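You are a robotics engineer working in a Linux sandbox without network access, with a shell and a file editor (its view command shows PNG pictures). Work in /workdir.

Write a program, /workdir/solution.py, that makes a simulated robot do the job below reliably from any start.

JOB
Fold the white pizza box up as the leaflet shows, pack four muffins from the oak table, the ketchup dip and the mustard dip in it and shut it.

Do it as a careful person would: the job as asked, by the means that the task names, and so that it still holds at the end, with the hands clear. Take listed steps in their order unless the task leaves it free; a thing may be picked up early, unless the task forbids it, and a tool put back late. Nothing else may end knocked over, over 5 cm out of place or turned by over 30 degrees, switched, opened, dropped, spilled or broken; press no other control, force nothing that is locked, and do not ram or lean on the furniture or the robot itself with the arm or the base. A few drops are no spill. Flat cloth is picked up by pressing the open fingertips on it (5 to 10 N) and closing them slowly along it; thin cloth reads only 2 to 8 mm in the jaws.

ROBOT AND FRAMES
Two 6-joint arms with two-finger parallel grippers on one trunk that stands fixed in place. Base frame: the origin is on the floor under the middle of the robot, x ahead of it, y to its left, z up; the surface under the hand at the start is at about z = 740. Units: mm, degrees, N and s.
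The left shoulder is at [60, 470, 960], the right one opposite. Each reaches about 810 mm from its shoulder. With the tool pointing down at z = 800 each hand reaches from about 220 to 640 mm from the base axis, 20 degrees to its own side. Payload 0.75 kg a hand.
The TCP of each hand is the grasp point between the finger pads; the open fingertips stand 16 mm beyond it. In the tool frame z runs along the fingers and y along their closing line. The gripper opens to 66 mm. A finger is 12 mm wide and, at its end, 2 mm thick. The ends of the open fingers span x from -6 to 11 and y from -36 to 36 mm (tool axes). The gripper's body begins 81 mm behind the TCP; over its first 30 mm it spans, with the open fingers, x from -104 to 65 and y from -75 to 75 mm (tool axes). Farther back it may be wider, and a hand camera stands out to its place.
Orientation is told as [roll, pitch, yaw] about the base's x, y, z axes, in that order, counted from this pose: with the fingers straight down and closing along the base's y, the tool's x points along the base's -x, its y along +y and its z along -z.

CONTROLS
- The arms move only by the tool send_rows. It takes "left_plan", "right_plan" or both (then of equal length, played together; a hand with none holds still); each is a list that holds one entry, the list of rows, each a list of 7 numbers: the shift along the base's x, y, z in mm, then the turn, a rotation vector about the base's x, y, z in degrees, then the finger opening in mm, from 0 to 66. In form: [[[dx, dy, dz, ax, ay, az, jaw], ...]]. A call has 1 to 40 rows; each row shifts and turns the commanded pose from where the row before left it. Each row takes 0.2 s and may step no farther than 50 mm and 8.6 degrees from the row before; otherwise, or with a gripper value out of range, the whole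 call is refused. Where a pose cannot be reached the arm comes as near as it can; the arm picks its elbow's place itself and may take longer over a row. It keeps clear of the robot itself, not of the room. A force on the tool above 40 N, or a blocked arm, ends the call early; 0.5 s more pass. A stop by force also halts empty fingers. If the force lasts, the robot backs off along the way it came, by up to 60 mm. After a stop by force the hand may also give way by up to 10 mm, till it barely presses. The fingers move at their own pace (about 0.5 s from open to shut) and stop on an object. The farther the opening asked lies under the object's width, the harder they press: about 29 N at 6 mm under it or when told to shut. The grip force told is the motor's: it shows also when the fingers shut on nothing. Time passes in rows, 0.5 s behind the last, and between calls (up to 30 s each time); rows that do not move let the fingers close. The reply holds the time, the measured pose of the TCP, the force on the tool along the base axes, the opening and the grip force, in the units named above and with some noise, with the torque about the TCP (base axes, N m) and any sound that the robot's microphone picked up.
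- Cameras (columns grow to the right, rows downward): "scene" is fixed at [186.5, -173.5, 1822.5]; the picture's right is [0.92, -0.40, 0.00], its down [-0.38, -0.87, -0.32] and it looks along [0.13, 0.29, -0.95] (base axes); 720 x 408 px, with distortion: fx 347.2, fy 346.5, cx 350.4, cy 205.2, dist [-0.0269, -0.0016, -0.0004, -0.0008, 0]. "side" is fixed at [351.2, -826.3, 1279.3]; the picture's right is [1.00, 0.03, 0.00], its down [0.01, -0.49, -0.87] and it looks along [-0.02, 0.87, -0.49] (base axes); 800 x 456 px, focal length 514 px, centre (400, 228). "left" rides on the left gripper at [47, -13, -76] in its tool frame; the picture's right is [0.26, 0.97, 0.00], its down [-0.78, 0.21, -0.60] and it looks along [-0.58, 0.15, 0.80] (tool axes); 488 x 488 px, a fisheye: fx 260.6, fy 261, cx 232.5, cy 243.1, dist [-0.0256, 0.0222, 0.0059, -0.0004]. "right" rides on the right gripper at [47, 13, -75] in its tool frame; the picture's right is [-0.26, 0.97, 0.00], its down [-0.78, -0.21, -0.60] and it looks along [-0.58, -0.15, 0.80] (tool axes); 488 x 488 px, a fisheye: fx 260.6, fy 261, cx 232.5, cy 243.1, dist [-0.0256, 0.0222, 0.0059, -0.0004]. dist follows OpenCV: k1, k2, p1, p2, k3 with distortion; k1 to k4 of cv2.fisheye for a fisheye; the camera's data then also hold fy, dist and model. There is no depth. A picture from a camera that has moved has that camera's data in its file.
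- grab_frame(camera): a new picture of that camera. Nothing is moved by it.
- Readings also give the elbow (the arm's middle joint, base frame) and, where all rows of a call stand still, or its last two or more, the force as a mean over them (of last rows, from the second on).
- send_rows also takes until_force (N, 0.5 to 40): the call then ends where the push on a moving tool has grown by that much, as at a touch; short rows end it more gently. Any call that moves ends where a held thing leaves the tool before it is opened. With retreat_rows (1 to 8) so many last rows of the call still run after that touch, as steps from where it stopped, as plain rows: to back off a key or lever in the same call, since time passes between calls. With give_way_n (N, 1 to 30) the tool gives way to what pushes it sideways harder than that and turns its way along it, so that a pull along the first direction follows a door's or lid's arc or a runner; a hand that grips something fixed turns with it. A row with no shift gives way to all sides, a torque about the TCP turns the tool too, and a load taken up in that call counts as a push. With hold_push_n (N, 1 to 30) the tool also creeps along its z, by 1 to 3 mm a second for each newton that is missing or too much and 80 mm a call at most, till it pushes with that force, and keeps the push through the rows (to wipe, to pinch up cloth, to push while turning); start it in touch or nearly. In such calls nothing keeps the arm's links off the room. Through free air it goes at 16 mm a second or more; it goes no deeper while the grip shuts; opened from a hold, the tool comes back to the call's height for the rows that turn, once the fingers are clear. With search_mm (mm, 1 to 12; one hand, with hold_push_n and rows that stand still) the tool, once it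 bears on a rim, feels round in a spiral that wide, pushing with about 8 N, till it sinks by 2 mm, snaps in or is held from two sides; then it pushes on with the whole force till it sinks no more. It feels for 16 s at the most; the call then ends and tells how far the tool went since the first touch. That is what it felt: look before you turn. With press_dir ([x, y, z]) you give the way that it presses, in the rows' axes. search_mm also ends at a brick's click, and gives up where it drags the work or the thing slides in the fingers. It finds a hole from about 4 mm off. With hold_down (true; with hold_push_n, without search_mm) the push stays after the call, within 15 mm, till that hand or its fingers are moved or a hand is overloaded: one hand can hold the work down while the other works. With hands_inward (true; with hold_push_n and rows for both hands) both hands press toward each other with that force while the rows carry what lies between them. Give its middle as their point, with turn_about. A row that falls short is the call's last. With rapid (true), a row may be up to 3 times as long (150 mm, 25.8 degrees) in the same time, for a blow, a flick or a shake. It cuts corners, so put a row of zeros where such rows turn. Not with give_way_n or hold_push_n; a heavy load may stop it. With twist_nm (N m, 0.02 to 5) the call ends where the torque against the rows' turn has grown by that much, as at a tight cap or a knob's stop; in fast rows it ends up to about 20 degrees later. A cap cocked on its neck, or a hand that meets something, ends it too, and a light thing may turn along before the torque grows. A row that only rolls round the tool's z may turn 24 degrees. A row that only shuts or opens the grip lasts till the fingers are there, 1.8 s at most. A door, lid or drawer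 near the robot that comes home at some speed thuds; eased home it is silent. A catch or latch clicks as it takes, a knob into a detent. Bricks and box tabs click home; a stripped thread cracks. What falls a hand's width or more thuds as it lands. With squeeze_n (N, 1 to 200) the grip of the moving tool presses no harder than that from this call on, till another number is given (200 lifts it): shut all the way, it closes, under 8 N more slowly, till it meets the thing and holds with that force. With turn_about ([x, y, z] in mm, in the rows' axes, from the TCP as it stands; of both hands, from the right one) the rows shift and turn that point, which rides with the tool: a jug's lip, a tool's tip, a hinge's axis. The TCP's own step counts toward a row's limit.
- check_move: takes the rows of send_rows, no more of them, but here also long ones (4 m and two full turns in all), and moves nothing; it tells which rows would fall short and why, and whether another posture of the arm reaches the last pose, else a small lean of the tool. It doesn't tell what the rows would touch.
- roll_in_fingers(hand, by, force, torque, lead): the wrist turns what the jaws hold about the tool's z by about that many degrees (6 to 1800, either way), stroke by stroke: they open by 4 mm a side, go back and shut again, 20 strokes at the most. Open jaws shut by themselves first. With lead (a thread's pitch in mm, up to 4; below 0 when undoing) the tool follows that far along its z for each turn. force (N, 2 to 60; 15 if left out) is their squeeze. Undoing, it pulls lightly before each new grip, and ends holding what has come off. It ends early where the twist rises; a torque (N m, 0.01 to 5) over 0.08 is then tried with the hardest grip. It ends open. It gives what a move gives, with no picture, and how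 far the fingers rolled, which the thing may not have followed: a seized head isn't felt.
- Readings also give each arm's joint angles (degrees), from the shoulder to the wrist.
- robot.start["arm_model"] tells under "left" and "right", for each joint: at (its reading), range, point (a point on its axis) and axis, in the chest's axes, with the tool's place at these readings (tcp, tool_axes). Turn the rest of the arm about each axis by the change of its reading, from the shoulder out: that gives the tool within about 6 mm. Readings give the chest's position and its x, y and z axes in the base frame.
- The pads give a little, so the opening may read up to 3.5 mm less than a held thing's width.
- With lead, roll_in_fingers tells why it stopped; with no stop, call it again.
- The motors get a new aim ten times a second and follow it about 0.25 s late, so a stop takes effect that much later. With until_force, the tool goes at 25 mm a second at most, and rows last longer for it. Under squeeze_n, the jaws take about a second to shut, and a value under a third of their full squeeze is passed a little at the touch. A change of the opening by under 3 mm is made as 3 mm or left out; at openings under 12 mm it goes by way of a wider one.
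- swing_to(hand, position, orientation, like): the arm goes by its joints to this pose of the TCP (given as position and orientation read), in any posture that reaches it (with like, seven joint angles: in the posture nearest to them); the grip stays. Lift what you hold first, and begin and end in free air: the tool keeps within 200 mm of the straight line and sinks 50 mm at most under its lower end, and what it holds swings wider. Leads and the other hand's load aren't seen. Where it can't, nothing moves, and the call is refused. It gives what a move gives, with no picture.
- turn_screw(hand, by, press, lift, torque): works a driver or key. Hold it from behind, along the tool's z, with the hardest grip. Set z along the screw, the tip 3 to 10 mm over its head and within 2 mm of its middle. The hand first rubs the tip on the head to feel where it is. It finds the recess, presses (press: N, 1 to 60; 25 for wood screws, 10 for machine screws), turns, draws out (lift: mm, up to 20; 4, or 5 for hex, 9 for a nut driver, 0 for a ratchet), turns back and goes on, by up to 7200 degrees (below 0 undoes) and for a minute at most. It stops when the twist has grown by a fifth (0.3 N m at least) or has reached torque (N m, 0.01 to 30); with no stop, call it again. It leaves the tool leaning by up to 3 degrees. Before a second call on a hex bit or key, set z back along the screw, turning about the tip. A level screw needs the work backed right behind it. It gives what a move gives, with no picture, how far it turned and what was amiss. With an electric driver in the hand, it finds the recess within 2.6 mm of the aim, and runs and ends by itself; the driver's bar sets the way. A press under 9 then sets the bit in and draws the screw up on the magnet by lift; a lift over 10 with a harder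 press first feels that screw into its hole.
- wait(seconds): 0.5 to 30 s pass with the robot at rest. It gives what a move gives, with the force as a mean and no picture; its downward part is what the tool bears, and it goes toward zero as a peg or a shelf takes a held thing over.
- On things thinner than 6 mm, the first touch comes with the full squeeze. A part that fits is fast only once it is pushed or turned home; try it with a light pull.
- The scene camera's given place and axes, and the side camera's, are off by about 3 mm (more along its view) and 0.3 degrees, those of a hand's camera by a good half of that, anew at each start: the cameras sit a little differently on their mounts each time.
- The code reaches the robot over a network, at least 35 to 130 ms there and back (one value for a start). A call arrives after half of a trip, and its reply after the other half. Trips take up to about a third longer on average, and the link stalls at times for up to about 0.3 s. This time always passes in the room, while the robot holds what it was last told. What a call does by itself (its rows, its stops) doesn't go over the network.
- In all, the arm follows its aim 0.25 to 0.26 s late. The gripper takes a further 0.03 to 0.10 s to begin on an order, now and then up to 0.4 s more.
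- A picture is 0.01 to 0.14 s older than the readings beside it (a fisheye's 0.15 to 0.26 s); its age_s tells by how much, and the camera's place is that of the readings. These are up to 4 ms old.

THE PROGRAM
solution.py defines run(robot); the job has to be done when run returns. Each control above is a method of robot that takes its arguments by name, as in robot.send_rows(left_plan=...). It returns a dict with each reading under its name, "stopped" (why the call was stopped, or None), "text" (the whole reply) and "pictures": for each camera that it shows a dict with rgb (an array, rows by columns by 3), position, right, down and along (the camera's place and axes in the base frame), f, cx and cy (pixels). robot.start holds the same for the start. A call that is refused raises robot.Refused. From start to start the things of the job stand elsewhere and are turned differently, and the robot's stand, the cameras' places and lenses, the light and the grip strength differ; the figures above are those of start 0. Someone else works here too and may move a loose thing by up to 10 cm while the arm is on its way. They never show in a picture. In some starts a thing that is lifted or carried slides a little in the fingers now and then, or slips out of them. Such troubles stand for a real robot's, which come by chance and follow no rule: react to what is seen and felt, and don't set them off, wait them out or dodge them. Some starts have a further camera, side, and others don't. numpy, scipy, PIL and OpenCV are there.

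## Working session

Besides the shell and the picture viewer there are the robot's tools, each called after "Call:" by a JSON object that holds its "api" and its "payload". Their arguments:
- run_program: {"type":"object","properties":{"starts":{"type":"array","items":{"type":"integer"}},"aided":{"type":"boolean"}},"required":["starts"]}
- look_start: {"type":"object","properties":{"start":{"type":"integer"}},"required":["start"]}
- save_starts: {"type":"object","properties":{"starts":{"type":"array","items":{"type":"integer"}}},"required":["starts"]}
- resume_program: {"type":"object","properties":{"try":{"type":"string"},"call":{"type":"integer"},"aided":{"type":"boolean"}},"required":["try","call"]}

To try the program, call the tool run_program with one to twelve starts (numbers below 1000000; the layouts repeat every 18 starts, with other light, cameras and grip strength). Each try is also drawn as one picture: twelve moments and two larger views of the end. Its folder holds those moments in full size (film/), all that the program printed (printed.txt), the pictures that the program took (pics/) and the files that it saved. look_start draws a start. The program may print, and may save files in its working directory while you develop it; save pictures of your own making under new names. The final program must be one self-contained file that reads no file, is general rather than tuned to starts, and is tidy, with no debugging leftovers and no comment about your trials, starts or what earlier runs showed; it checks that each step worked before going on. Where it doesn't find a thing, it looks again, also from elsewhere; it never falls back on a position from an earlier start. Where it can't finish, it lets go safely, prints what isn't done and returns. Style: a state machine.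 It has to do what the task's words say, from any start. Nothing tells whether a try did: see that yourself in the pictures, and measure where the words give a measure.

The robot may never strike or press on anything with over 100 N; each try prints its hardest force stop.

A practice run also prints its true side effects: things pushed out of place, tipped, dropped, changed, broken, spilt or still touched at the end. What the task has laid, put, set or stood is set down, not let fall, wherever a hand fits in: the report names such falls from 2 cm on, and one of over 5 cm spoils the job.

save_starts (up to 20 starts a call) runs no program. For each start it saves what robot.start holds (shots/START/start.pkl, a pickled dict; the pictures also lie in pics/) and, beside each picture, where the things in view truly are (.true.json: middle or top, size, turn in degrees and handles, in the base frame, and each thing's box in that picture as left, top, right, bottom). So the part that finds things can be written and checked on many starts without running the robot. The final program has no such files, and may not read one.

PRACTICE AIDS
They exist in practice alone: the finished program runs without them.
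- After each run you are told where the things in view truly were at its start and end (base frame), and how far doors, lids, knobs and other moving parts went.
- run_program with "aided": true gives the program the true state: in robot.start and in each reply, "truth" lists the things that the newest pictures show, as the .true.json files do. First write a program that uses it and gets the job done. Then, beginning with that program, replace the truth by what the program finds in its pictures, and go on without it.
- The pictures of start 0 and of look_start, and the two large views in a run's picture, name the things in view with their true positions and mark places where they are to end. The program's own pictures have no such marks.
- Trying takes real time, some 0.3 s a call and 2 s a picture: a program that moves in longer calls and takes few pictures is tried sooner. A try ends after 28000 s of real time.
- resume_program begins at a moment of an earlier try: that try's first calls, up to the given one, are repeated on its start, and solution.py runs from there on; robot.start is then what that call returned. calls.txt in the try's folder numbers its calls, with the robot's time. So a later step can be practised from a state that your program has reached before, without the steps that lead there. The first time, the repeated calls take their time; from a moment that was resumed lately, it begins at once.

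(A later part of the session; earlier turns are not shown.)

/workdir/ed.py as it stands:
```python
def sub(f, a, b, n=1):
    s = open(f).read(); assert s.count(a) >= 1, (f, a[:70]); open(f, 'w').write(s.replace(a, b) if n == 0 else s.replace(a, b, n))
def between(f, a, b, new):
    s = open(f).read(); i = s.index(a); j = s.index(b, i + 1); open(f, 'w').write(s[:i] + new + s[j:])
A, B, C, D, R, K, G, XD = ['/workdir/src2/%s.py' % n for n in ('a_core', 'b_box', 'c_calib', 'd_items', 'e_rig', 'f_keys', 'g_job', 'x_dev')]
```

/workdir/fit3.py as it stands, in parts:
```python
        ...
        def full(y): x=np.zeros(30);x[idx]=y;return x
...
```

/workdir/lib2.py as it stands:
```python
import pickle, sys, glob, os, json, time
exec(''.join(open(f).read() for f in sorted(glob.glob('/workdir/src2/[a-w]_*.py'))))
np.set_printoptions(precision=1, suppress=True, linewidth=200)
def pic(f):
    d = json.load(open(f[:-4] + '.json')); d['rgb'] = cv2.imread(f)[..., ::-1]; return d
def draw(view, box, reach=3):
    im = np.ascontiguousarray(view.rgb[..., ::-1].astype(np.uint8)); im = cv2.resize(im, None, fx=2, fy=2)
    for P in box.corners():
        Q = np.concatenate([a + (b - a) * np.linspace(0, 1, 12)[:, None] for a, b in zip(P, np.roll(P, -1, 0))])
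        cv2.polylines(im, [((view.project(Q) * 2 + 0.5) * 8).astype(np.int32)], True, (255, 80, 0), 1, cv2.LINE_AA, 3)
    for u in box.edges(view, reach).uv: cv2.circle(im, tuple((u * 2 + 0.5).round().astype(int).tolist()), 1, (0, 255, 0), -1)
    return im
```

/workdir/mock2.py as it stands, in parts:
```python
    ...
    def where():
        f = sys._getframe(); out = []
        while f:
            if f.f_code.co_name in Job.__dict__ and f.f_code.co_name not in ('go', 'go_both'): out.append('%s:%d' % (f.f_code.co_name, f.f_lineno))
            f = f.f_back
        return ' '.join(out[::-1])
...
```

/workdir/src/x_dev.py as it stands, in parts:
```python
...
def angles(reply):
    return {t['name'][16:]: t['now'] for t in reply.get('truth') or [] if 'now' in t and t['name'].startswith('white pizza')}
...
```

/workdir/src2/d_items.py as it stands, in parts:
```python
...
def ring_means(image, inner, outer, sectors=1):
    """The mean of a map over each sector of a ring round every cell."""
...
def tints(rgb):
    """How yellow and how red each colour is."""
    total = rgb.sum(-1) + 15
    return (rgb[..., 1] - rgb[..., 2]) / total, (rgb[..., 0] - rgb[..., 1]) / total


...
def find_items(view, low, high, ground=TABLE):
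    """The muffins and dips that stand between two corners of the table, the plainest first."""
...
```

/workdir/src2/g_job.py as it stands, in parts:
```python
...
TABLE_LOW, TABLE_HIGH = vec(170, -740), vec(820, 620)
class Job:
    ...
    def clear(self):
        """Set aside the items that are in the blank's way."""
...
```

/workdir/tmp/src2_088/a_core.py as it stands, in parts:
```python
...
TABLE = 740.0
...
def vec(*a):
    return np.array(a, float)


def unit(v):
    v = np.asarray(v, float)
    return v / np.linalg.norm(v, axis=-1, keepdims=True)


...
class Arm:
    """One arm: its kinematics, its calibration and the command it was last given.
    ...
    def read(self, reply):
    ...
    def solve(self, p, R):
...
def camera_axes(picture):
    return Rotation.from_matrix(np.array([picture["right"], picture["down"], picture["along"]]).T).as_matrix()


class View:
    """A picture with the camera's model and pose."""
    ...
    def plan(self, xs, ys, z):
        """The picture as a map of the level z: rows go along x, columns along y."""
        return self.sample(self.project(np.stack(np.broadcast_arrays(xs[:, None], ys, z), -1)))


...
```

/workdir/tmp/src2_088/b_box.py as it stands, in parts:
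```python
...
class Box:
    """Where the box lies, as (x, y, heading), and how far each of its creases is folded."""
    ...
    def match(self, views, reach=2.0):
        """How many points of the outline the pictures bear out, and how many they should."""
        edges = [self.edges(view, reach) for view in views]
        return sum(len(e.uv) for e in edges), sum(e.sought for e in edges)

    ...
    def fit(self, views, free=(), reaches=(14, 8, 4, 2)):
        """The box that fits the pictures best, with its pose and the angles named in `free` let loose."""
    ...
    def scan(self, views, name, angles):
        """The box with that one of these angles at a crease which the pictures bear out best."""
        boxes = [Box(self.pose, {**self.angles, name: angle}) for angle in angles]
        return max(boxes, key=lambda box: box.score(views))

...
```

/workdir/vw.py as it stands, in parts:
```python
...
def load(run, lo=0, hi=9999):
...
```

Call:
{"api": "run_program", "payload": {"starts": [180133], "aided": true}}

```text
start 180133: the program ran to its end; ended at 570 s after 256 calls; force stops 0; side effects: none; picture: runs/089_start180133/film.png
truly, at the start (base frame, mm): white pizza box middle [427.0, 12.0, 741.0], turned 170.0 degrees; muffin middle [497.0, 316.0, 756.0], turned 43.0 degrees; white pizza box inside top [426.0, 10.0, 743.0], turned 170.0 degrees; muffin middle [667.0, 250.0, 756.0], turned 84.0 degrees; muffin middle [414.0, 299.0, 756.0], turned -7.0 degrees; muffin middle [313.0, 298.0, 756.0], turned -37.0 degrees; ketchup dip middle [508.0, -447.0, 755.0], turned 77.0 degrees; mustard dip middle [554.0, -552.0, 755.0], turned 59.0 degrees; white pizza box right back ear middle [287.0, -88.0, 741.0], turned to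 0.0 degrees (shut 90.0, open 0.0); white pizza box back wall middle [404.0, -112.0, 741.0], turned to -0.0 degrees (shut 90.0, open 0.0); white pizza box right side middle [308.0, 33.0, 741.0], turned to 0.0 degrees (shut 90.0, open 0.0); white pizza box right front ear middle [330.0, 153.0, 741.0], turned to -0.0 degrees (shut 90.0, open 0.0); white pizza box right lid wing middle [275.0, -214.0, 741.0], turned to 0.0 degrees (shut 90.0, open 0.0); white pizza box lid middle [383.0, -230.0, 741.0], turned to 0.0 degrees (shut 90.0, open 0.0); white pizza box front wall middle [449.0, 135.0, 741.0], turned to -0.0 degrees (shut 90.0, open 0.0); white pizza box left back ear middle [523.0, -130.0, 741.0], turned to 0.0 degrees (shut 90.0, open 0.0)
truly, at the end (base frame, mm): white pizza box middle [404.0, 6.0, 741.0], turned 179.0 degrees; muffin middle [497.0, 316.0, 756.0], turned 43.0 degrees; white pizza box inside top [404.0, 4.0, 743.0], turned 179.0 degrees; muffin middle [667.0, 250.0, 756.0], turned 84.0 degrees; muffin middle [414.0, 299.0, 756.0], turned -7.0 degrees; muffin middle [313.0, 298.0, 756.0], turned -37.0 degrees; ketchup dip middle [508.0, -447.0, 755.0], turned 77.0 degrees; mustard dip middle [554.0, -552.0, 755.0], turned 59.0 degrees; white pizza box wall top middle [407.0, 100.0, 799.0], turned to 90.3 degrees (shut 90.0, open 0.0); white pizza box inner wall middle [407.0, 96.0, 770.0], turned to 89.0 degrees (shut 90.0, open 0.0); white pizza box front wall middle [407.0, 103.0, 770.0], turned to 89.5 degrees (shut 90.0, open 0.0); white pizza box left back ear middle [464.0, -89.0, 770.0], turned to 89.2 degrees (shut 90.0, open 0.0); white pizza box left front ear middle [469.0, 98.0, 770.0], turned to 89.6 degrees (shut 90.0, open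 0.0); white pizza box right front ear middle [345.0, 101.0, 770.0], turned to 89.6 degrees (shut 90.0, open 0.0); white pizza box right back ear middle [340.0, -86.0, 770.0], turned to 89.1 degrees (shut 90.0, open 0.0); white pizza box back wall middle [401.0, -119.0, 742.0], turned to 0.2 degrees (shut 90.0, open 0.0)
truly, parts that move: white pizza box right back ear turns from 90 (shut) to 0 (open) degrees: 0 at the start, -33.5 to 149.2 on the way, 89.1 at the end; white pizza box back wall turns from 90 (shut) to 0 (open) degrees: -0 at the start, -3.2 to 0.5 on the way, 0.2 at the end; white pizza box right side turns from 90 (shut) to 0 (open) degrees: 0 at the start, 0 to 148.2 on the way, 88.9 at the end; white pizza box right front ear turns from 90 (shut) to 0 (open) degrees: -0 at the start, -33.5 to 148.8 on the way, 89.6 at the end; white pizza box right lid wing turns from 90 (shut) to 0 (open) degrees: 0 at the start, 0 to 0.2 on the way, 0.2 at the end; white pizza box lid turns from 90 (shut) to 0 (open) degrees: 0 at the start, 0 to 2.5 on the way, 0 at the end; white pizza box front wall turns from 90 (shut) to 0 (open) degrees: -0 at the start, -0.1 to 90.4 on the way, 89.5 at the end; white pizza box left back ear turns from 90 (shut) to 0 (open) degrees: 0 at the start, -13.6 to 149.3 on the way, 89.2 at the end
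The box is folded, packed and shut.
```

```bash
cd /workdir && sed -n '/== FRONT call/,$p' runs/089_start180133/log.txt | cut -c1-200; grep -E "fit|== " runs/089_start180133/log.txt | head -30 | cut -c1-170; cat /tmp/bash_jobs.1000/31d276e66130/stdout
```

```text
== FRONT call 212 t 493 sideN=91 earNf=89 earFf=89 box [404 8 -1 0]
 213 L1328 l [0 193 104] off [-1.2 -0.5 0.8] w60.3 f0 F[8 -7 -1] 
 215 L1328 r [-0 -65 100] off [-0.5 -0.6 0.3] w0.0 f25 F[-7 -7 2] sideN=89
 217 L1328 
 fit 220 [400.8 8.5 -1 ] d [-3.2 0.5 0 ] front 1.3/0.7 77/78 109/121 371/422
 221 L1328 r [0 -65 8] off [-2.3 -2.9 -0.7] w0.0 f26 F[-3 -3 4] 
 222 L1328 r [-0 -65 2] off [-0.7 -2.4 -1.2] w0.0 f25 F[6 5 23] 
 223 L1331 l [-0 193 8] off [-1.6 1.5 1.3] w60.3 f0 F[2 -2 3] 
 224 L1332 l [-0 193 1] off [-2.2 0.6 0.4] w60.7 f1 F[3 -0 14] 
 225 L1333 l [-0 186 1] off [-1.8 -2.4 0.9] w61.4 f3 F[-6 13 5] 
 226 L1334 l [-0 180 37] off [-0.6 -4.6 0.9] w61.4 f3 F[-1 9 -4] front=9 rim=11 inner=10
 227 L1338 l [0 65 49] off [1.5 2.6 3.4] w64.8 f2 F[-7 11 3] front=86 rim=1 inner=1 box [404 6 -1 0]
 228 L1338 l [0 65 49] off [1.7 -0.2 1.4] w64.8 f2 F[-7 11 2] front=89
 229 L1341 l [0 224 72] off [-2.3 0.4 0.8] w54.4 f0 F[8 -3 -4] front=42
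== ROLL call 229 t 527 
 230 L1348 l [-0 224 87] off [0.1 1 1 ] w54.4 f0 F[-2 2 3] 
 232 L1349 
 fit 234 [401 7.5 -1.4] d [-3 1.5 -0.4] front 43.2/42.3 70/71 364/434
 235 L1355 l [0 224 60] off [0.6 0.1 0.3] w54.4 f0 F[-7 3 2] 
 236 L1356 l [-0 123 86] off [-0.7 1.6 -0.3] w54.0 f0 F[-6 6 1] front=87 rim=3 inner=3
 237 L1358 l [0 79 61] off [-0.9 1.7 -2.3] w54.4 f0 F[-6 5 6] front=90 rim=60 inner=13
 238 L1361 l [0 80 4] off [-0.3 -1.6 2 ] w38.9 f2 F[-6 8 4] front=89 rim=97 inner=51
 239 L1364 l [0 93 4] off [-0 -0.3 0.5] w8.1 f28 F[11 -11 0] rim=70 inner=110
 240 L1366 l [0 93 4] off [-0.3 -0.1 0.8] w24.1 f0 F[4 -4 -5] 
== TABS call 240 t 546 
 241 L1372 l [0 93 14] off [0.6 0.9 -0.1] w24.1 f0 F[6 -6 -5] 
 243 L1374 l [0 93 14] off [-0.4 -0.9 0.3] w8.5 f17 F[-3 3 0] 
 244 L1377 l [0 93 14] off [-0.5 -1 -0.1] w8.5 f17 F[0 -3 10] 
 >> 245 heard: click, click
 245 L1377 l [-0 93 12] off [-0.3 -1 0.2] w8.9 f18 F[7 -9 20] rim=80 inner=100
 246 L1377 l [-0 93 10] off [-0.4 -1.1 2 ] w8.5 f17 F[2 -4 22] 
 247 L1377 l [0 93 8] off [-0.4 -0.8 3.6] w8.5 f17 F[3 -6 20] 
 248 L1377 l [0 93 6] off [-0.4 -0.8 5.4] w8.5 f18 F[-2 1 23] 
 249 L1377 l [0 93 6] off [-0.3 -1 6.7] w8.5 f17 F[-4 4 -4] 
 250 L1378 l [0 93 6] off [2.5 -2.9 8.3] w23.7 f0 F[1 0 -3] 
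 251 L1380 l [-0 91 95] off [0.1 -0.9 3.3] w59.9 f0 F[9 -9 -2] 
 253 L1381 l [-0 91 64] off [0.1 -0.4 -0.2] w59.9 f0 F[1 -2 4] 
 254 L1381 l [-0 91 58] off [-0.2 -0.6 0.2] w59.6 f0 F[9 -9 25] rim=90 inner=89
 255 L1382 l [-0 91 100] off [-0.3 -0.6 1.7] w59.9 f0 F[0 1 -5] 
 256 L1389 r [0 -64 100] off [3 0.2 -1.2] w0.0 f26 F[-1 -1 -7] 
UNTIL 256
END 256 570 s; real 450 [('muff', 88, 311, 13, 0), ('muff', 260, 249, 13, 0), ('muff', 6, 292, 13, 0), ('muff', -95, 288, 13, 0), ('ketc', 118, -452, 12, 0), ('must', 167, -555, 12, 0)]
== CALIBRATE call 0 t 0 
 fit 3 [421.6 13.9 -10.2] d [-5.4 1.9 -0.2] 428/432
== SURVEY call 30 t 63 box [427 12 -10 0]
== CLEAR call 34 t 67 
== ALIGN call 34 t 67 
 fit 42 [422.7 12.6 -10.3] d [-4.3 0.6 -0.3] 188/188 203/205 370/374
 fit 54 [412.5 9.5 -4 ] d [-3.5 1.5 0 ] 184/184 194/200 372/375
 fit 66 [403.4 11.9 -1.3] d [-3.6 0.9 -0.3] 182/182 200/203 377/381
== FAR_SIDE call 66 t 109 box [407 11 -1 0]
 fit 74 [403.4 12.6 -1.4] d [-3.6 1.6 -0.4] sideF 0.7/0.1 185/186 115/117 361/387
 fit 90 [403.2 13.2 -1.2] d [-3.8 2.2 -0.2] sideF 87.2/87.8 earFf -13.0/-13.7 earFb -7.5/0.0 142/206 116/118 375/432
== NEAR_SIDE call 90 t 165 sideF=88 earFf=-14
 fit 98 [403.3 12.8 -1.2] d [-3.7 1.8 -0.2] sideN 0.7/0.2 148/155 117/117 402/455
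== RECOVER call 104 t 184 
 fit 113 [404.8 11.8 -1.4] d [-4.2 1.8 -0.4] 476/485
== SURVEY call 113 t 198 sideF=84 box [409 10 -1 0]
== CLEAR call 116 t 200 
== ALIGN call 116 t 200 
 fit 124 [405.3 11.8 -1.5] d [-3.7 1.8 -0.5] 121/165 172/212 424/437
 fit 136 [401.7 8.6 -0.9] d [-4.3 0.6 0.1] 112/166 174/214 420/435
== NEAR_SIDE call 136 t 226 box [406 8 -1 0]
 fit 144 [402.1 8.9 -0.9] d [-3.9 0.9 0.1] sideN 3.5/3.2 108/153 116/117 437/458
 fit 160 [403.1 9.5 -0.7] d [-2.9 1.5 0.3] sideN 87.5/88.4 earNf -16.1/-33.5 earNb -16.4/-16.4 101/147 166/180 425/460
== BACK_EARS call 160 t 284 earNb=-16 sideN=88 earNf=-34
 fit 168 [402.4 9.8 -0.6] d [-3.6 1.8 0.4] 185/221 174/233 409/470
== FRONT_EARS call 186 t 388 earNb=89 earFb=89 sideF=88 earNf=-16
 fit 194 [400.8 10.1 -0.9] d [-4.2 1.1 0.1] 280/282 201/205 383/442
== FRONT call 212 t 493 sideN=91 earNf=89 earFf=89 box [404 8 -1 0]
 fit 220 [400.8 8.5 -1 ] d [-3.2 0.5 0 ] front 1.3/0.7 77/78 109/121 371/422
== ROLL call 229 t 527 
2684
```

```bash
cd /workdir && grep -h -A4 "== ROLL" runs/0[5-9]*/log.txt | grep -o "front [0-9.]*/[0-9.]*" | sort | uniq | tr '\n' ' '; cat > tmp/dbg2.py <<'EOF'
exec(open('/workdir/vw.py').read())
d='runs/089_start180133'
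st=pickle.load(open(d+'/st_229.pkl','rb'))
arms={}
for a in st[2]:
    arm=Arm.__new__(Arm); arm.__dict__.update(a); arms[arm.name]=arm
def view(f):
    name=f.split('_')[-1][:-4]; p=pic(f)
    if name=='scene':
        v=View(p); v.R,v.p=st[1]['scene_pose']; return v
    arm=arms[name]; R=camera_axes(p)@arm.mount_R.T; arm.q=arm.solve(np.array(p['position'])-R@arm.mount_p,R); arm.width=54.4
    return View(p,arm)
for P,fs,ang in (('runs/089_start180133/pics/',None,{}),('runs/088_start180133/pics/',['230_left','231_scene'],{}),('runs/088_start180133/pics/',['262_left','263_scene'],{}),('runs/088_start180133/pics/',['327_left','328_scene'],dict(rim=34,inner=62))):
    files=sorted(glob.glob(P+'*.png'))[-2:] if fs is None else [P+f+'.png' for f in fs]
    vs=[view(f) for f in files]
    b=Box(st[0]['box'][0],{**st[0]['box'][1],**ang}).fit(vs).scan(vs,'front',np.arange(0,64,2))
    b1=b.fit(vs,('front',),(8,4,2)); b2=b.fit(vs,('front','rim','inner'),(8,4,2))
    print(files[0],b1.pose,'%.1f'%b1.angles['front'],[b1.match([v]) for v in vs],'|',[round(float(b2.angles[k]),1) for k in ('front','rim','inner')],[b2.match([v]) for v in vs])
EOF
python3 tmp/dbg2.py; cat /tmp/bash_jobs.1000/31d276e66130/stdout
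```

```text
front 41.3/40.3 front 41.5/40.4 front 41.6/40.7 front 41.8/40.5 front 41.8/40.6 front 41.8/40.7 front 42.0/40.6 front 42.0/41.0 front 42.2/40.7 front 42.2/40.9 front 42.2/41.1 front 42.2/41.3 front 42.3/40.9 front 42.3/41.0 front 42.3/41.1 front 42.3/41.3 front 42.4/41.3 front 42.5/41.3 front 42.6/41.7 front 42.7/41.5 front 43.0/41.7 front 43.1/41.8 front 43.2/41.7 front 43.2/41.8 front 43.2/42.0 front 43.2/42.3 front 43.3/42.2 front 43.3/42.3 front 43.4/42.4 front 43.6/42.1 front 43.7/42.5 front 43.8/42.0 runs/089_start180133/pics/264_left.png [401.    7.5  -1.4] 43.2 [(70, np.int64(71)), (364, np.int64(434))] | [42.3, 1.0, 1.0] [(70, np.int64(71)), (366, np.int64(434))]
runs/088_start180133/pics/230_left.png [395.4   6.3   0.3] 41.4 [(72, np.int64(73)), (374, np.int64(430))] | [40.8, 0.7, 0.6] [(71, np.int64(72)), (376, np.int64(430))]
runs/088_start180133/pics/262_left.png [401.  -11.5  -0.5] 55.9 [(45, np.int64(95)), (420, np.int64(429))] | [54.5, 1.3, 1.4] [(45, np.int64(95)), (420, np.int64(428))]
runs/088_start180133/pics/327_left.png [394.1   8.8   1.3] 21.8 [(36, np.int64(153)), (341, np.int64(415))] | [18.8, 37.6, 63.4] [(38, np.int64(152)), (340, np.int64(415))]
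2684
2167 [0.09, 0.26, 0.74, 1.76] lost 42 gained 337
```

View /workdir/tmp/m.png

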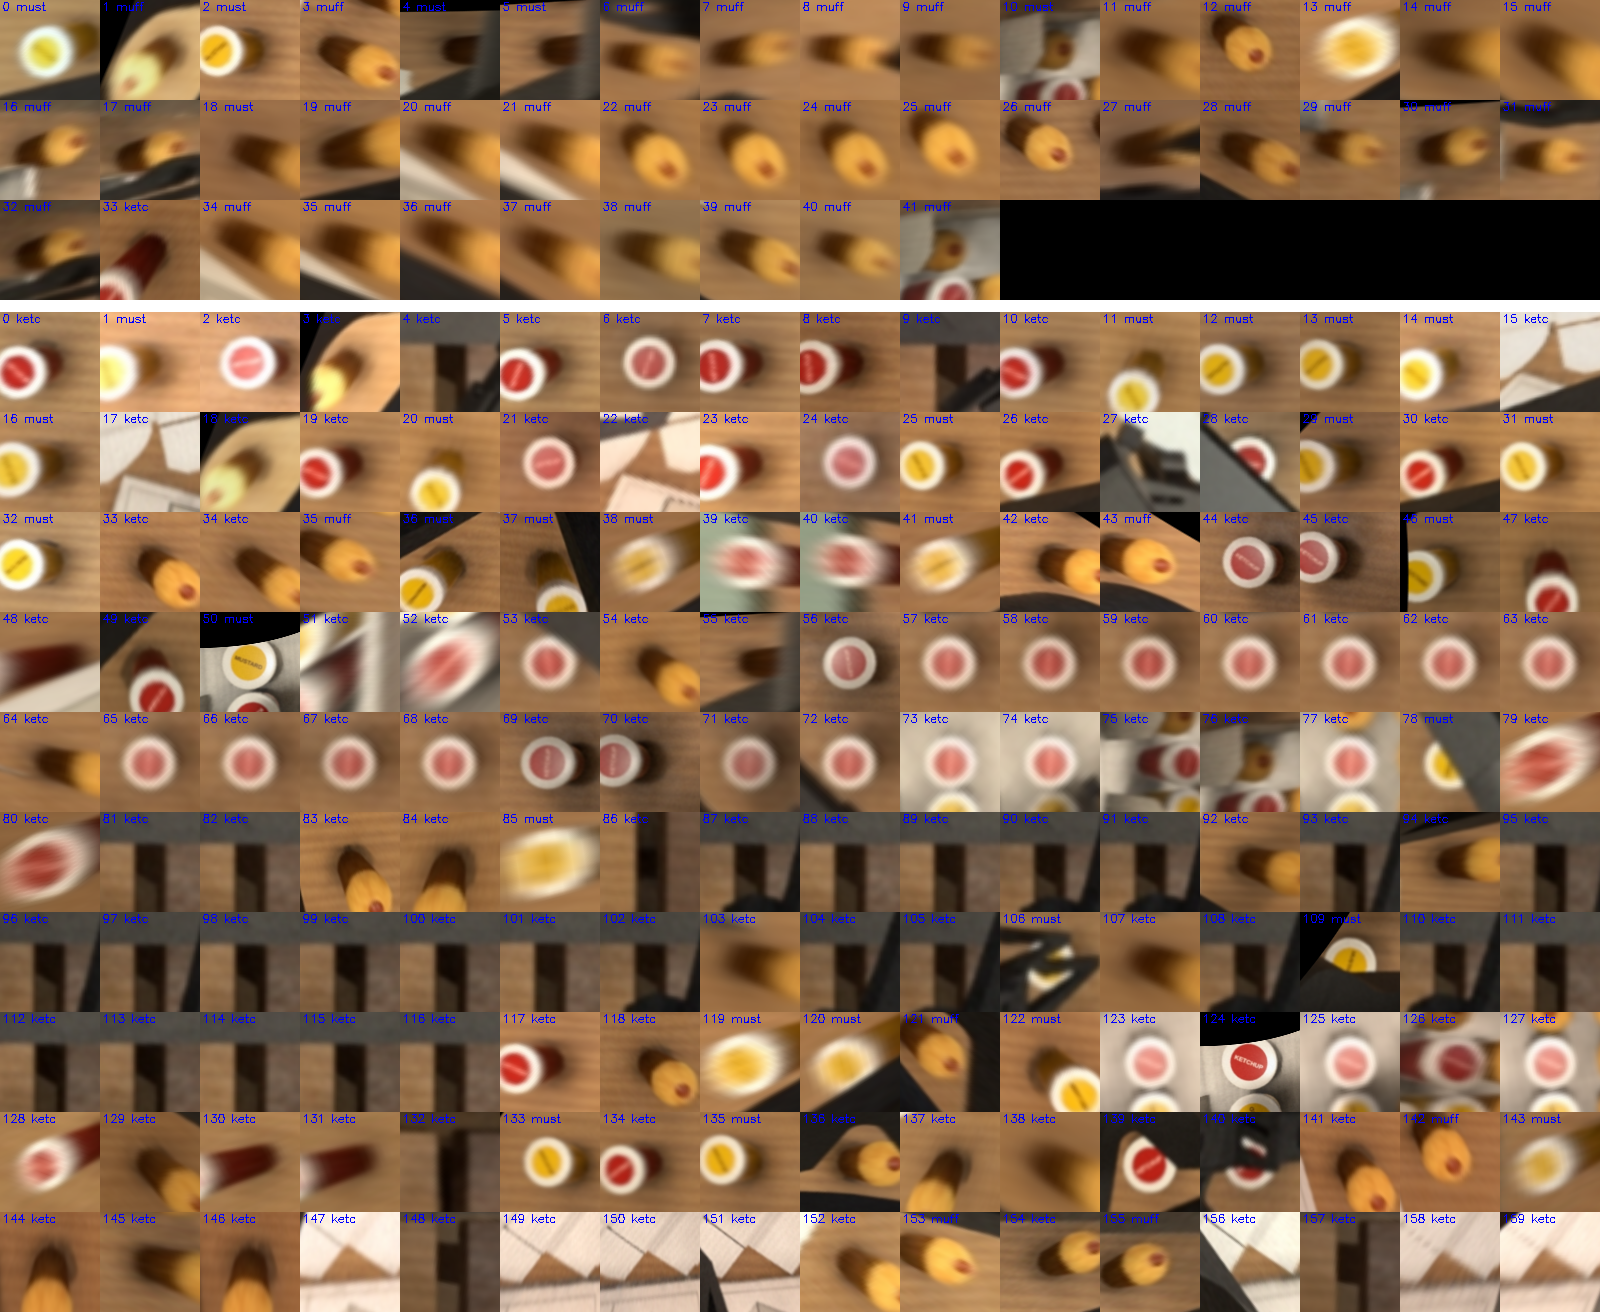

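```bash
cd /workdir && cat > tmp/feat.py <<'EOF'
exec(open('/workdir/lib2.py').read())
res = pickle.load(open('tmp/cmp_items.pkl', 'rb'))
rows = []
for f, a, b, _ in res:
    c = [(k, p) for k, p in b if k != 'muffin']
    c += [(k, p) for k, p in a if k != 'muffin' and not any(np.hypot(*(p - q)) < 10 for _, q in c)]
    if not c: continue
    v = View(pic(f))
    for k, p in c:
        rgb, seen = v.plan(p[0] + np.arange(-50, 51, 2.), p[1] + np.arange(-50, 51, 2.), TABLE + 27)
        ray = unit(v.p - vec(*p, TABLE + 27))
        rows.append((f, k, p, rgb, any(kk == k and np.hypot(*(p - q)) < 10 for kk, q in a), np.degrees(np.arccos(ray[2])), np.linalg.norm(v.p - vec(*p, TABLE + 27))))
pickle.dump(rows, open('tmp/feat.pkl', 'wb')); print(len(rows))
EOF
time python3 tmp/feat.py
cat > tmp/feat2.py <<'EOF'
exec(open('/workdir/lib2.py').read())
rows = pickle.load(open('tmp/feat.pkl', 'rb'))
def feats(rgb):
    yellow, red = tints(rgb); warm, tone = yellow + red, yellow - red
    lid = ring_means(warm, 19, 24, 6).max(0)
    label = ring_means(warm, 0, 14, 3).min(0) - lid
    tones = ring_means(tone, 0, 14, 3) - ring_means(tone, 19, 24)
    pure = np.maximum(tones.min(0), -tones.max(0))
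    blue = ring_means(rgb[..., 2], 19, 24, 6).min(0) / (ring_means(rgb[..., 2], 0, 14)[0] + 10)
    lit = ring_means(rgb[..., 0], 0, 14)[0] / (ring_means(rgb[..., 0], 19, 24)[0] + 10)
    s = np.minimum(label / 0.06, blue / 1.15)[21:30, 21:30]; i, j = np.add(np.unravel_index(s.argmax(), s.shape), 21)
    return [m[i, j] for m in (lid, label, pure, blue, lit)]
F = np.array([feats(r[3]) for r in rows]); old = np.array([r[4] for r in rows]); ang = np.array([r[5] for r in rows])
np.set_printoptions(precision=3)
for name, m in (('old&steep', old & (ang < 50)), ('old&oblique', old & (ang >= 50)), ('new only', ~old)):
    print(name, m.sum()); print(np.percentile(F[m], [0, 0.3, 1, 5, 50, 95, 99, 99.7, 100], axis=0).T)
pickle.dump(F, open('tmp/F.pkl', 'wb'))
EOF
python3 tmp/feat2.py
```

```text
2494
old&steep 1577
[[ 0.003  0.01   0.021  0.039  0.08   0.129  0.235  0.262  0.283]
 [ 0.079  0.09   0.107  0.171  0.321  0.431  0.49   0.526  0.549]
 [ 0.007  0.014  0.046  0.097  0.209  0.395  0.481  0.534  0.578]
 [ 1.273  1.397  1.416  1.741  3.042  6.626  8.68  10.369 16.387]
 [ 0.516  0.561  0.61   0.682  0.825  0.943  0.967  0.997  1.141]]
old&oblique 594
[[ 0.014  0.025  0.038  0.059  0.124  0.273  0.352  0.39   0.416]
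 [ 0.079  0.081  0.099  0.12   0.248  0.404  0.443  0.461  0.469]
 [ 0.012  0.016  0.03   0.047  0.178  0.347  0.393  0.426  0.452]
 [ 1.33   1.34   1.414  1.567  2.333  5.98   9.419 10.931 11.341]
 [ 0.425  0.476  0.501  0.546  0.778  0.942  0.964  0.995  1.05 ]]
new only 323
[[ 0.017  0.019  0.028  0.05   0.21   0.402  0.436  0.45   0.461]
 [ 0.008  0.038  0.057  0.062  0.088  0.178  0.266  0.3    0.34 ]
 [-0.021 -0.012 -0.005  0.002  0.037  0.182  0.254  0.286  0.307]
 [ 0.483  1.07   1.132  1.182  1.475  2.258  2.612  3.349  3.431]
 [ 0.241  0.247  0.261  0.314  0.629  0.962  1.059  1.174  1.405]]
real	0m19.917s
user	0m18.242s
sys	0m1.367s
```

```bash
cd /workdir && cat > tmp/feat3.py <<'EOF'
exec(open('/workdir/lib2.py').read())
rows = pickle.load(open('tmp/feat.pkl', 'rb')); F = pickle.load(open('tmp/F.pkl', 'rb'))
old = np.array([r[4] for r in rows]); ang = np.array([r[5] for r in rows])
lid, label, pure, blue, lit = F.T
ok = (lid < 0.2) & (label > 0.05) & (pure > 0.04) & (blue > 1.1) & (lit > 0.55)
def sheet(idx):
    ims = []
    for n in idx:
        im = cv2.resize(np.ascontiguousarray(rows[n][3][..., ::-1].clip(0, 255).astype(np.uint8)), (64, 64)); cv2.putText(im, '%s%d' % (rows[n][1][0], ang[n]), (1, 9), 0, 0.33, (255, 0, 0), 1); ims.append(im)
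    while len(ims) % 26 or not ims: ims.append(np.zeros((64, 64, 3), np.uint8))
    return np.vstack([np.hstack(ims[i:i + 26]) for i in range(0, len(ims), 26)] + [np.full((10, 26 * 64, 3), 255, np.uint8)])
sets = [np.where(m)[0] for m in (ok & ~old, ~ok & old & (ang < 55), ~ok & ~old & (ang < 55))]
print([len(s) for s in sets])
cv2.imwrite('tmp/m.png', np.vstack([sheet(s) for s in sets]))
EOF
python3 tmp/feat3.py
```

```text
[103, 68, 108]
```

View /workdir/tmp/m.png

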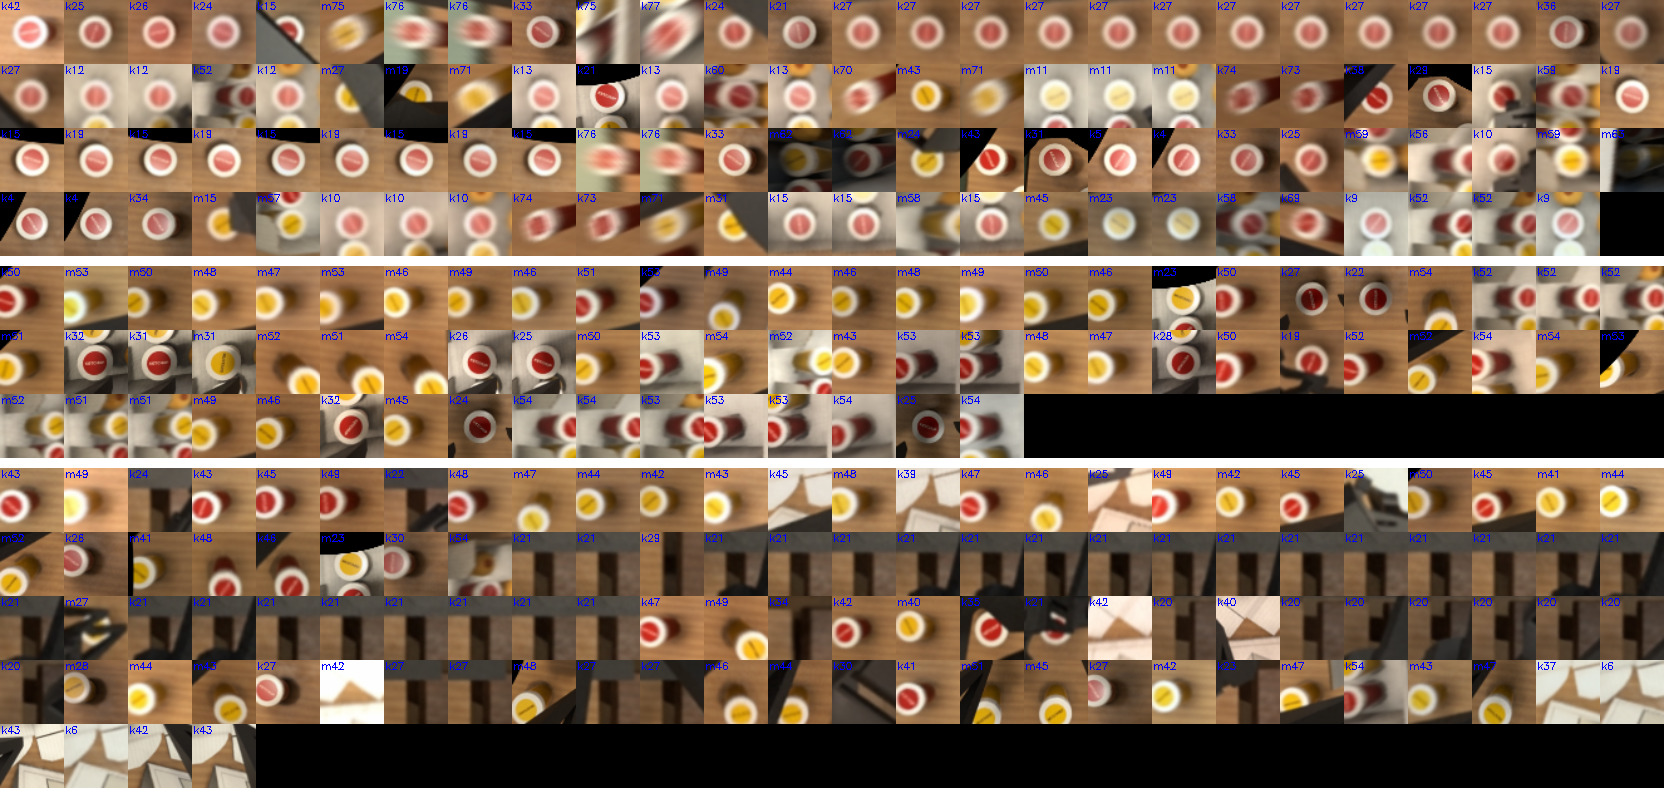

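```bash
cd /workdir && sed -i 's/ & (lit > 0.55)//; s/sets = \[np.where(m)\[0\] for m in (.*)\]/sets = [np.where(m)[0] for m in (ok \& (lit < 0.58), ~ok \& old \& (ang < 42), ok \& (pure < 0.07), ok \& (lid > 0.16))]/' tmp/feat3.py && cat >> tmp/feat3.py <<'EOF'
np.set_printoptions(precision=3)
for n in sets[1]: print(rows[n][0], rows[n][1], F[n])
EOF
python3 tmp/feat3.py
```

```text
[45, 9, 123, 113]
runs/088_start180019/pics/365_left.png mustard [0.206 0.148 0.119 2.238 0.95 ]
runs/088_start180057/pics/427_left.png ketchup [0.281 0.174 0.329 1.836 0.818]
runs/088_start180057/pics/432_left.png ketchup [0.266 0.186 0.328 1.849 0.811]
runs/088_start180057/pics/447_left.png mustard [0.201 0.25  0.14  3.42  0.904]
runs/088_start180076/pics/389_left.png ketchup [0.231 0.265 0.382 3.147 0.671]
runs/088_start180076/pics/394_left.png ketchup [0.23  0.238 0.351 3.071 0.66 ]
runs/080_start123456/pics/392_left.png ketchup [0.237 0.247 0.353 3.173 0.665]
runs/080_start18016/pics/373_scene.png ketchup [0.228 0.101 0.19  1.425 0.871]
runs/080_start411103/pics/362_left.png ketchup [0.208 0.283 0.375 2.364 0.753]
```

View /workdir/tmp/m.png

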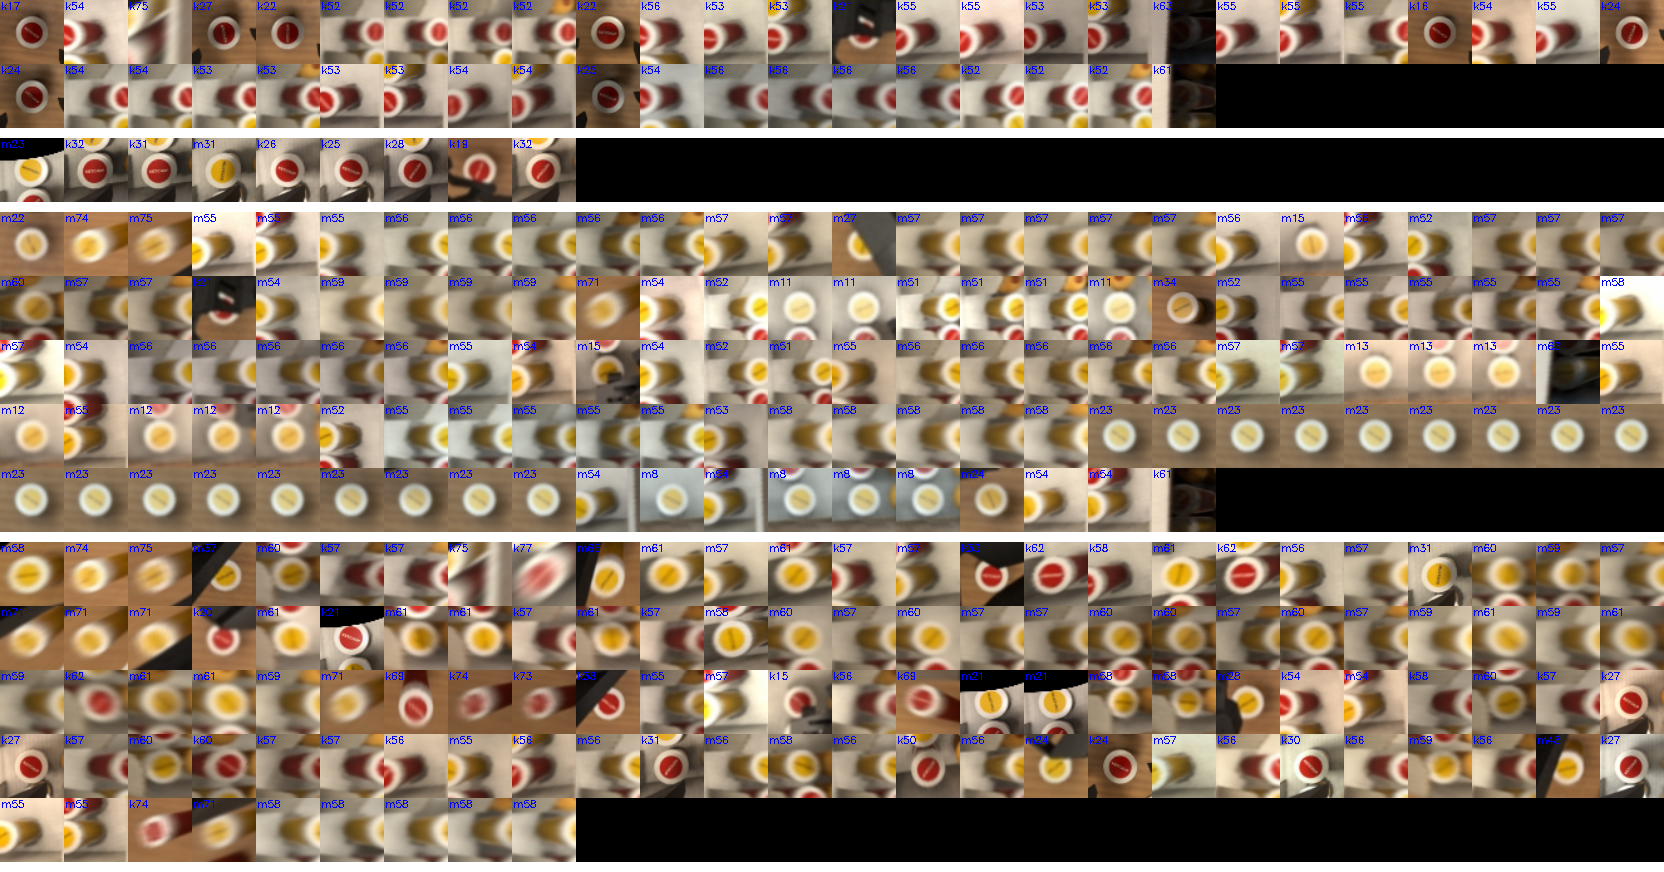

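```bash
cd /workdir && python3 - <<'EOF'
from ed import *
between(D, '    label = ring_means(yellow + red', '    score = ', '''    lid = ring_means(yellow + red, 19, 24, 6)
    label = ring_means(yellow + red, 0, 14, 3).min(0) - lid.max(0)
    hue = ring_means(yellow - red, 0, 14, 3) - ring_means(yellow - red, 19, 24)
    mustard, ketchup = hue.min(0) > 0.035, hue.max(0) < -0.05
    dip = label / 0.05 * (mustard | ketchup) * (lid.mean(0) < 0.17)
''')
EOF
cp tmp/cmp_items.pkl tmp/cmp_items_1.pkl; cat > tmp/cmp_items.py <<'EOF'
exec(open('/workdir/lib2.py').read())
import multiprocessing as mp
cv2.setNumThreads(1)
def one(r):
    f, a, _, c = r
    v = View(pic(f))
    if v.fisheye:
        h, w = v.clear.shape; y, x = np.mgrid[:h, :w]
        v.clear[np.hypot(x - v.centre[0], y - v.centre[1]) > 1.08 * v.focal[0]] = 0
        v.clear[int(v.centre[1] + 0.72 * v.focal[1]):] = 0
    return f, a, [tuple(i) for i in find_items(v, TABLE_LOW, TABLE_HIGH)], c
with mp.Pool(2) as p: res = p.map(one, pickle.load(open('tmp/cmp_items_1.pkl', 'rb')), 8)
pickle.dump(res, open('tmp/cmp_items.pkl', 'wb'))
EOF
time python3 tmp/cmp_items.py; python3 tmp/cmp_items2.py
```

```text
2107 [0.09, 0.25, 0.74, 3.97] lost 70 gained 353
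real	8m32.497s
user	14m56.507s
sys	0m29.081s
```

```bash
cd /workdir && cat > tmp/cmp_items2.py <<'EOF'
exec(open('/workdir/lib2.py').read())
res = pickle.load(open('tmp/cmp_items.pkl', 'rb'))
lost, gained, d = [], [], []
for f, a, b, (R, c) in res:
    def steep(p): return np.degrees(np.arccos(unit(c - vec(*p, TABLE + 27))[2]))
    for k, p in a:
        m = [q for kk, q in b if kk == k and np.hypot(*(p - q)) < 10]
        if not m and steep(p) < 52: lost.append((f, k, p, steep(p)))
    for k, p in b:
        if not [q for kk, q in a if kk == k and np.hypot(*(p - q)) < 10] and steep(p) < 60: gained.append((f, k, p, steep(p)))
print('lost', len(lost), 'gained', len(gained))
def sheet(l):
    ims = []
    for f, k, p, s in l:
        v = View(pic(f)); rgb, _ = v.plan(p[0] + np.arange(-50, 50, 100/64), p[1] + np.arange(-50, 50, 100/64), TABLE + 27)
        im = np.ascontiguousarray(rgb[..., ::-1].clip(0, 255).astype(np.uint8)); cv2.putText(im, '%s%d %d' % (k[:3], s, len(ims)), (1, 9), 0, 0.33, (255, 0, 0), 1); ims.append(im)
    while len(ims) % 26 or not ims: ims.append(np.zeros((64, 64, 3), np.uint8))
    return np.vstack([np.hstack(ims[i:i + 26]) for i in range(0, len(ims), 26)] + [np.full((10, 26 * 64, 3), 255, np.uint8)])
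cv2.imwrite('tmp/m.png', np.vstack([sheet(lost), sheet(gained)]))
pickle.dump((lost, gained), open('tmp/lg.pkl', 'wb'))
EOF
python3 tmp/cmp_items2.py
```

```text
lost 27 gained 260
```

View /workdir/tmp/m.png

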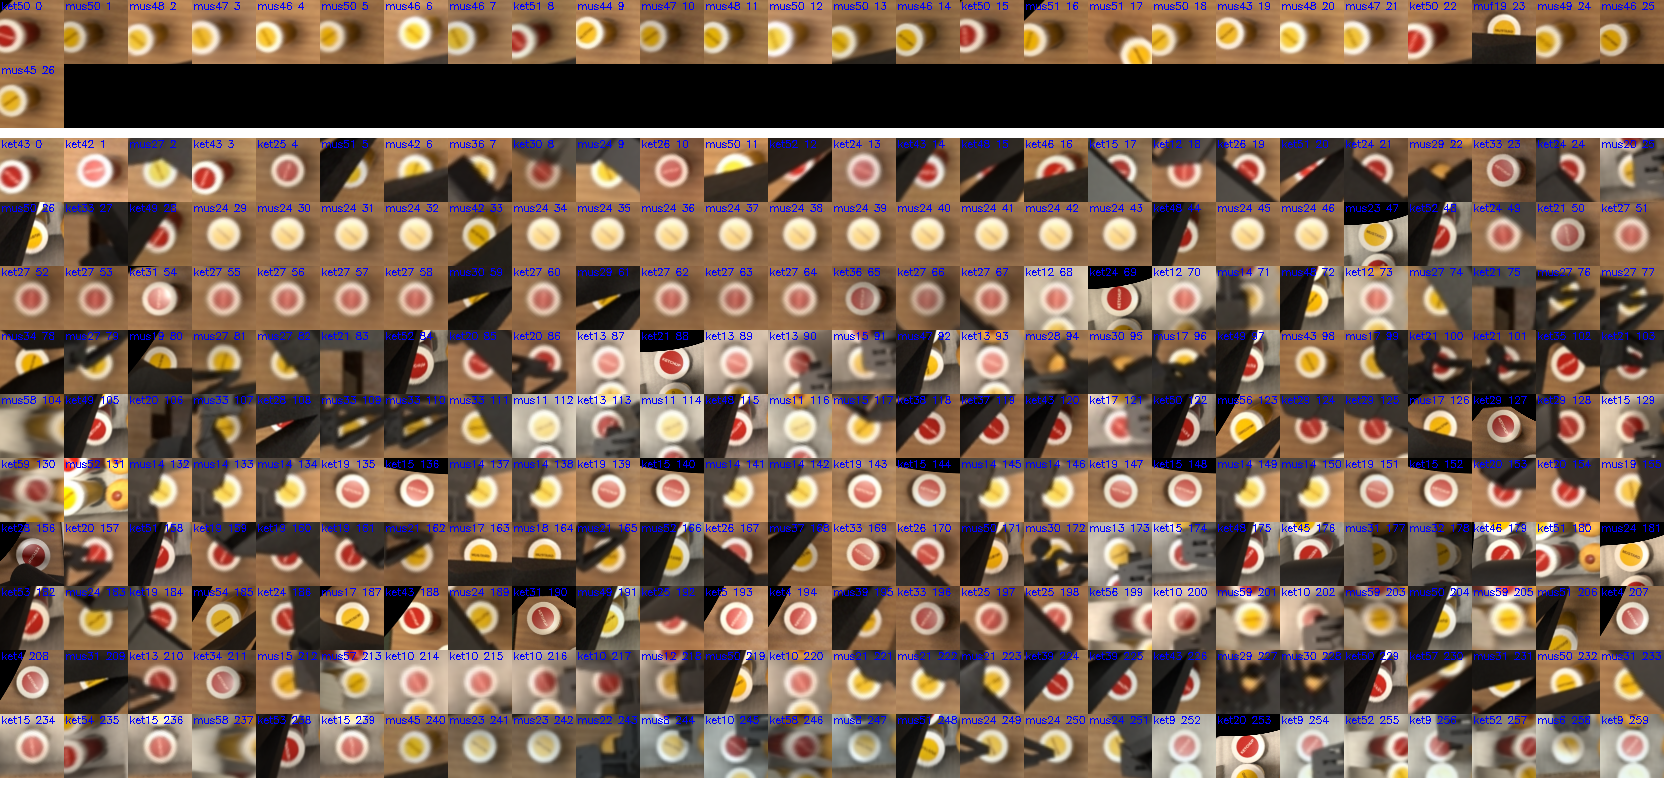

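```bash
cd /workdir && python3 - <<'EOF'
from ed import *
between(D, '    lid = ring_means(yellow + red', '    score = ', '''    lid, blue = ring_means(yellow + red, 19, 24, 6), rgb[..., 2]
    white = (lid.mean(0) < 0.17) & (ring_means(blue, 19, 24, 6).min(0) > np.maximum(ring_means(blue, 0, 14)[0] + 20, 45))
    hue = ring_means(yellow - red, 0, 14, 3) - ring_means(yellow - red, 19, 24)
    mustard, ketchup = hue.min(0) > 0.035, hue.max(0) < -0.05
    dip = (ring_means(yellow + red, 0, 14, 3).min(0) - lid.max(0)) / 0.05 * (white & (mustard | ketchup))
''')
EOF
cp tmp/cmp_items.pkl tmp/cmp_items_2.pkl; cat > tmp/cmp_items3.py <<'EOF'
exec(open('/workdir/lib2.py').read())
import multiprocessing as mp
cv2.setNumThreads(1)
def one(r):
    f, a, b, c = r
    dips = [(k, p) for k, p in b if k != 'muffin']
    if not dips: return r
    v = View(pic(f))
    if v.fisheye:
        h, w = v.clear.shape; y, x = np.mgrid[:h, :w]
        v.clear[np.hypot(x - v.centre[0], y - v.centre[1]) > 1.08 * v.focal[0]] = 0
        v.clear[int(v.centre[1] + 0.72 * v.focal[1]):] = 0
    out = [i for i in b if i[0] == 'muffin']
    for k, p in dips: out += [tuple(i) for i in find_items(v, p - 14, p + 14) if np.hypot(*(i.point - p)) < 12]
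    return f, a, out, c
with mp.Pool(2) as p: res = p.map(one, pickle.load(open('tmp/cmp_items_2.pkl', 'rb')), 8)
pickle.dump(res, open('tmp/cmp_items.pkl', 'wb'))
EOF
time python3 tmp/cmp_items3.py; python3 tmp/cmp_items2.py
```

```text
lost 27 gained 113
real	0m38.806s
user	1m6.108s
sys	0m3.877s
```

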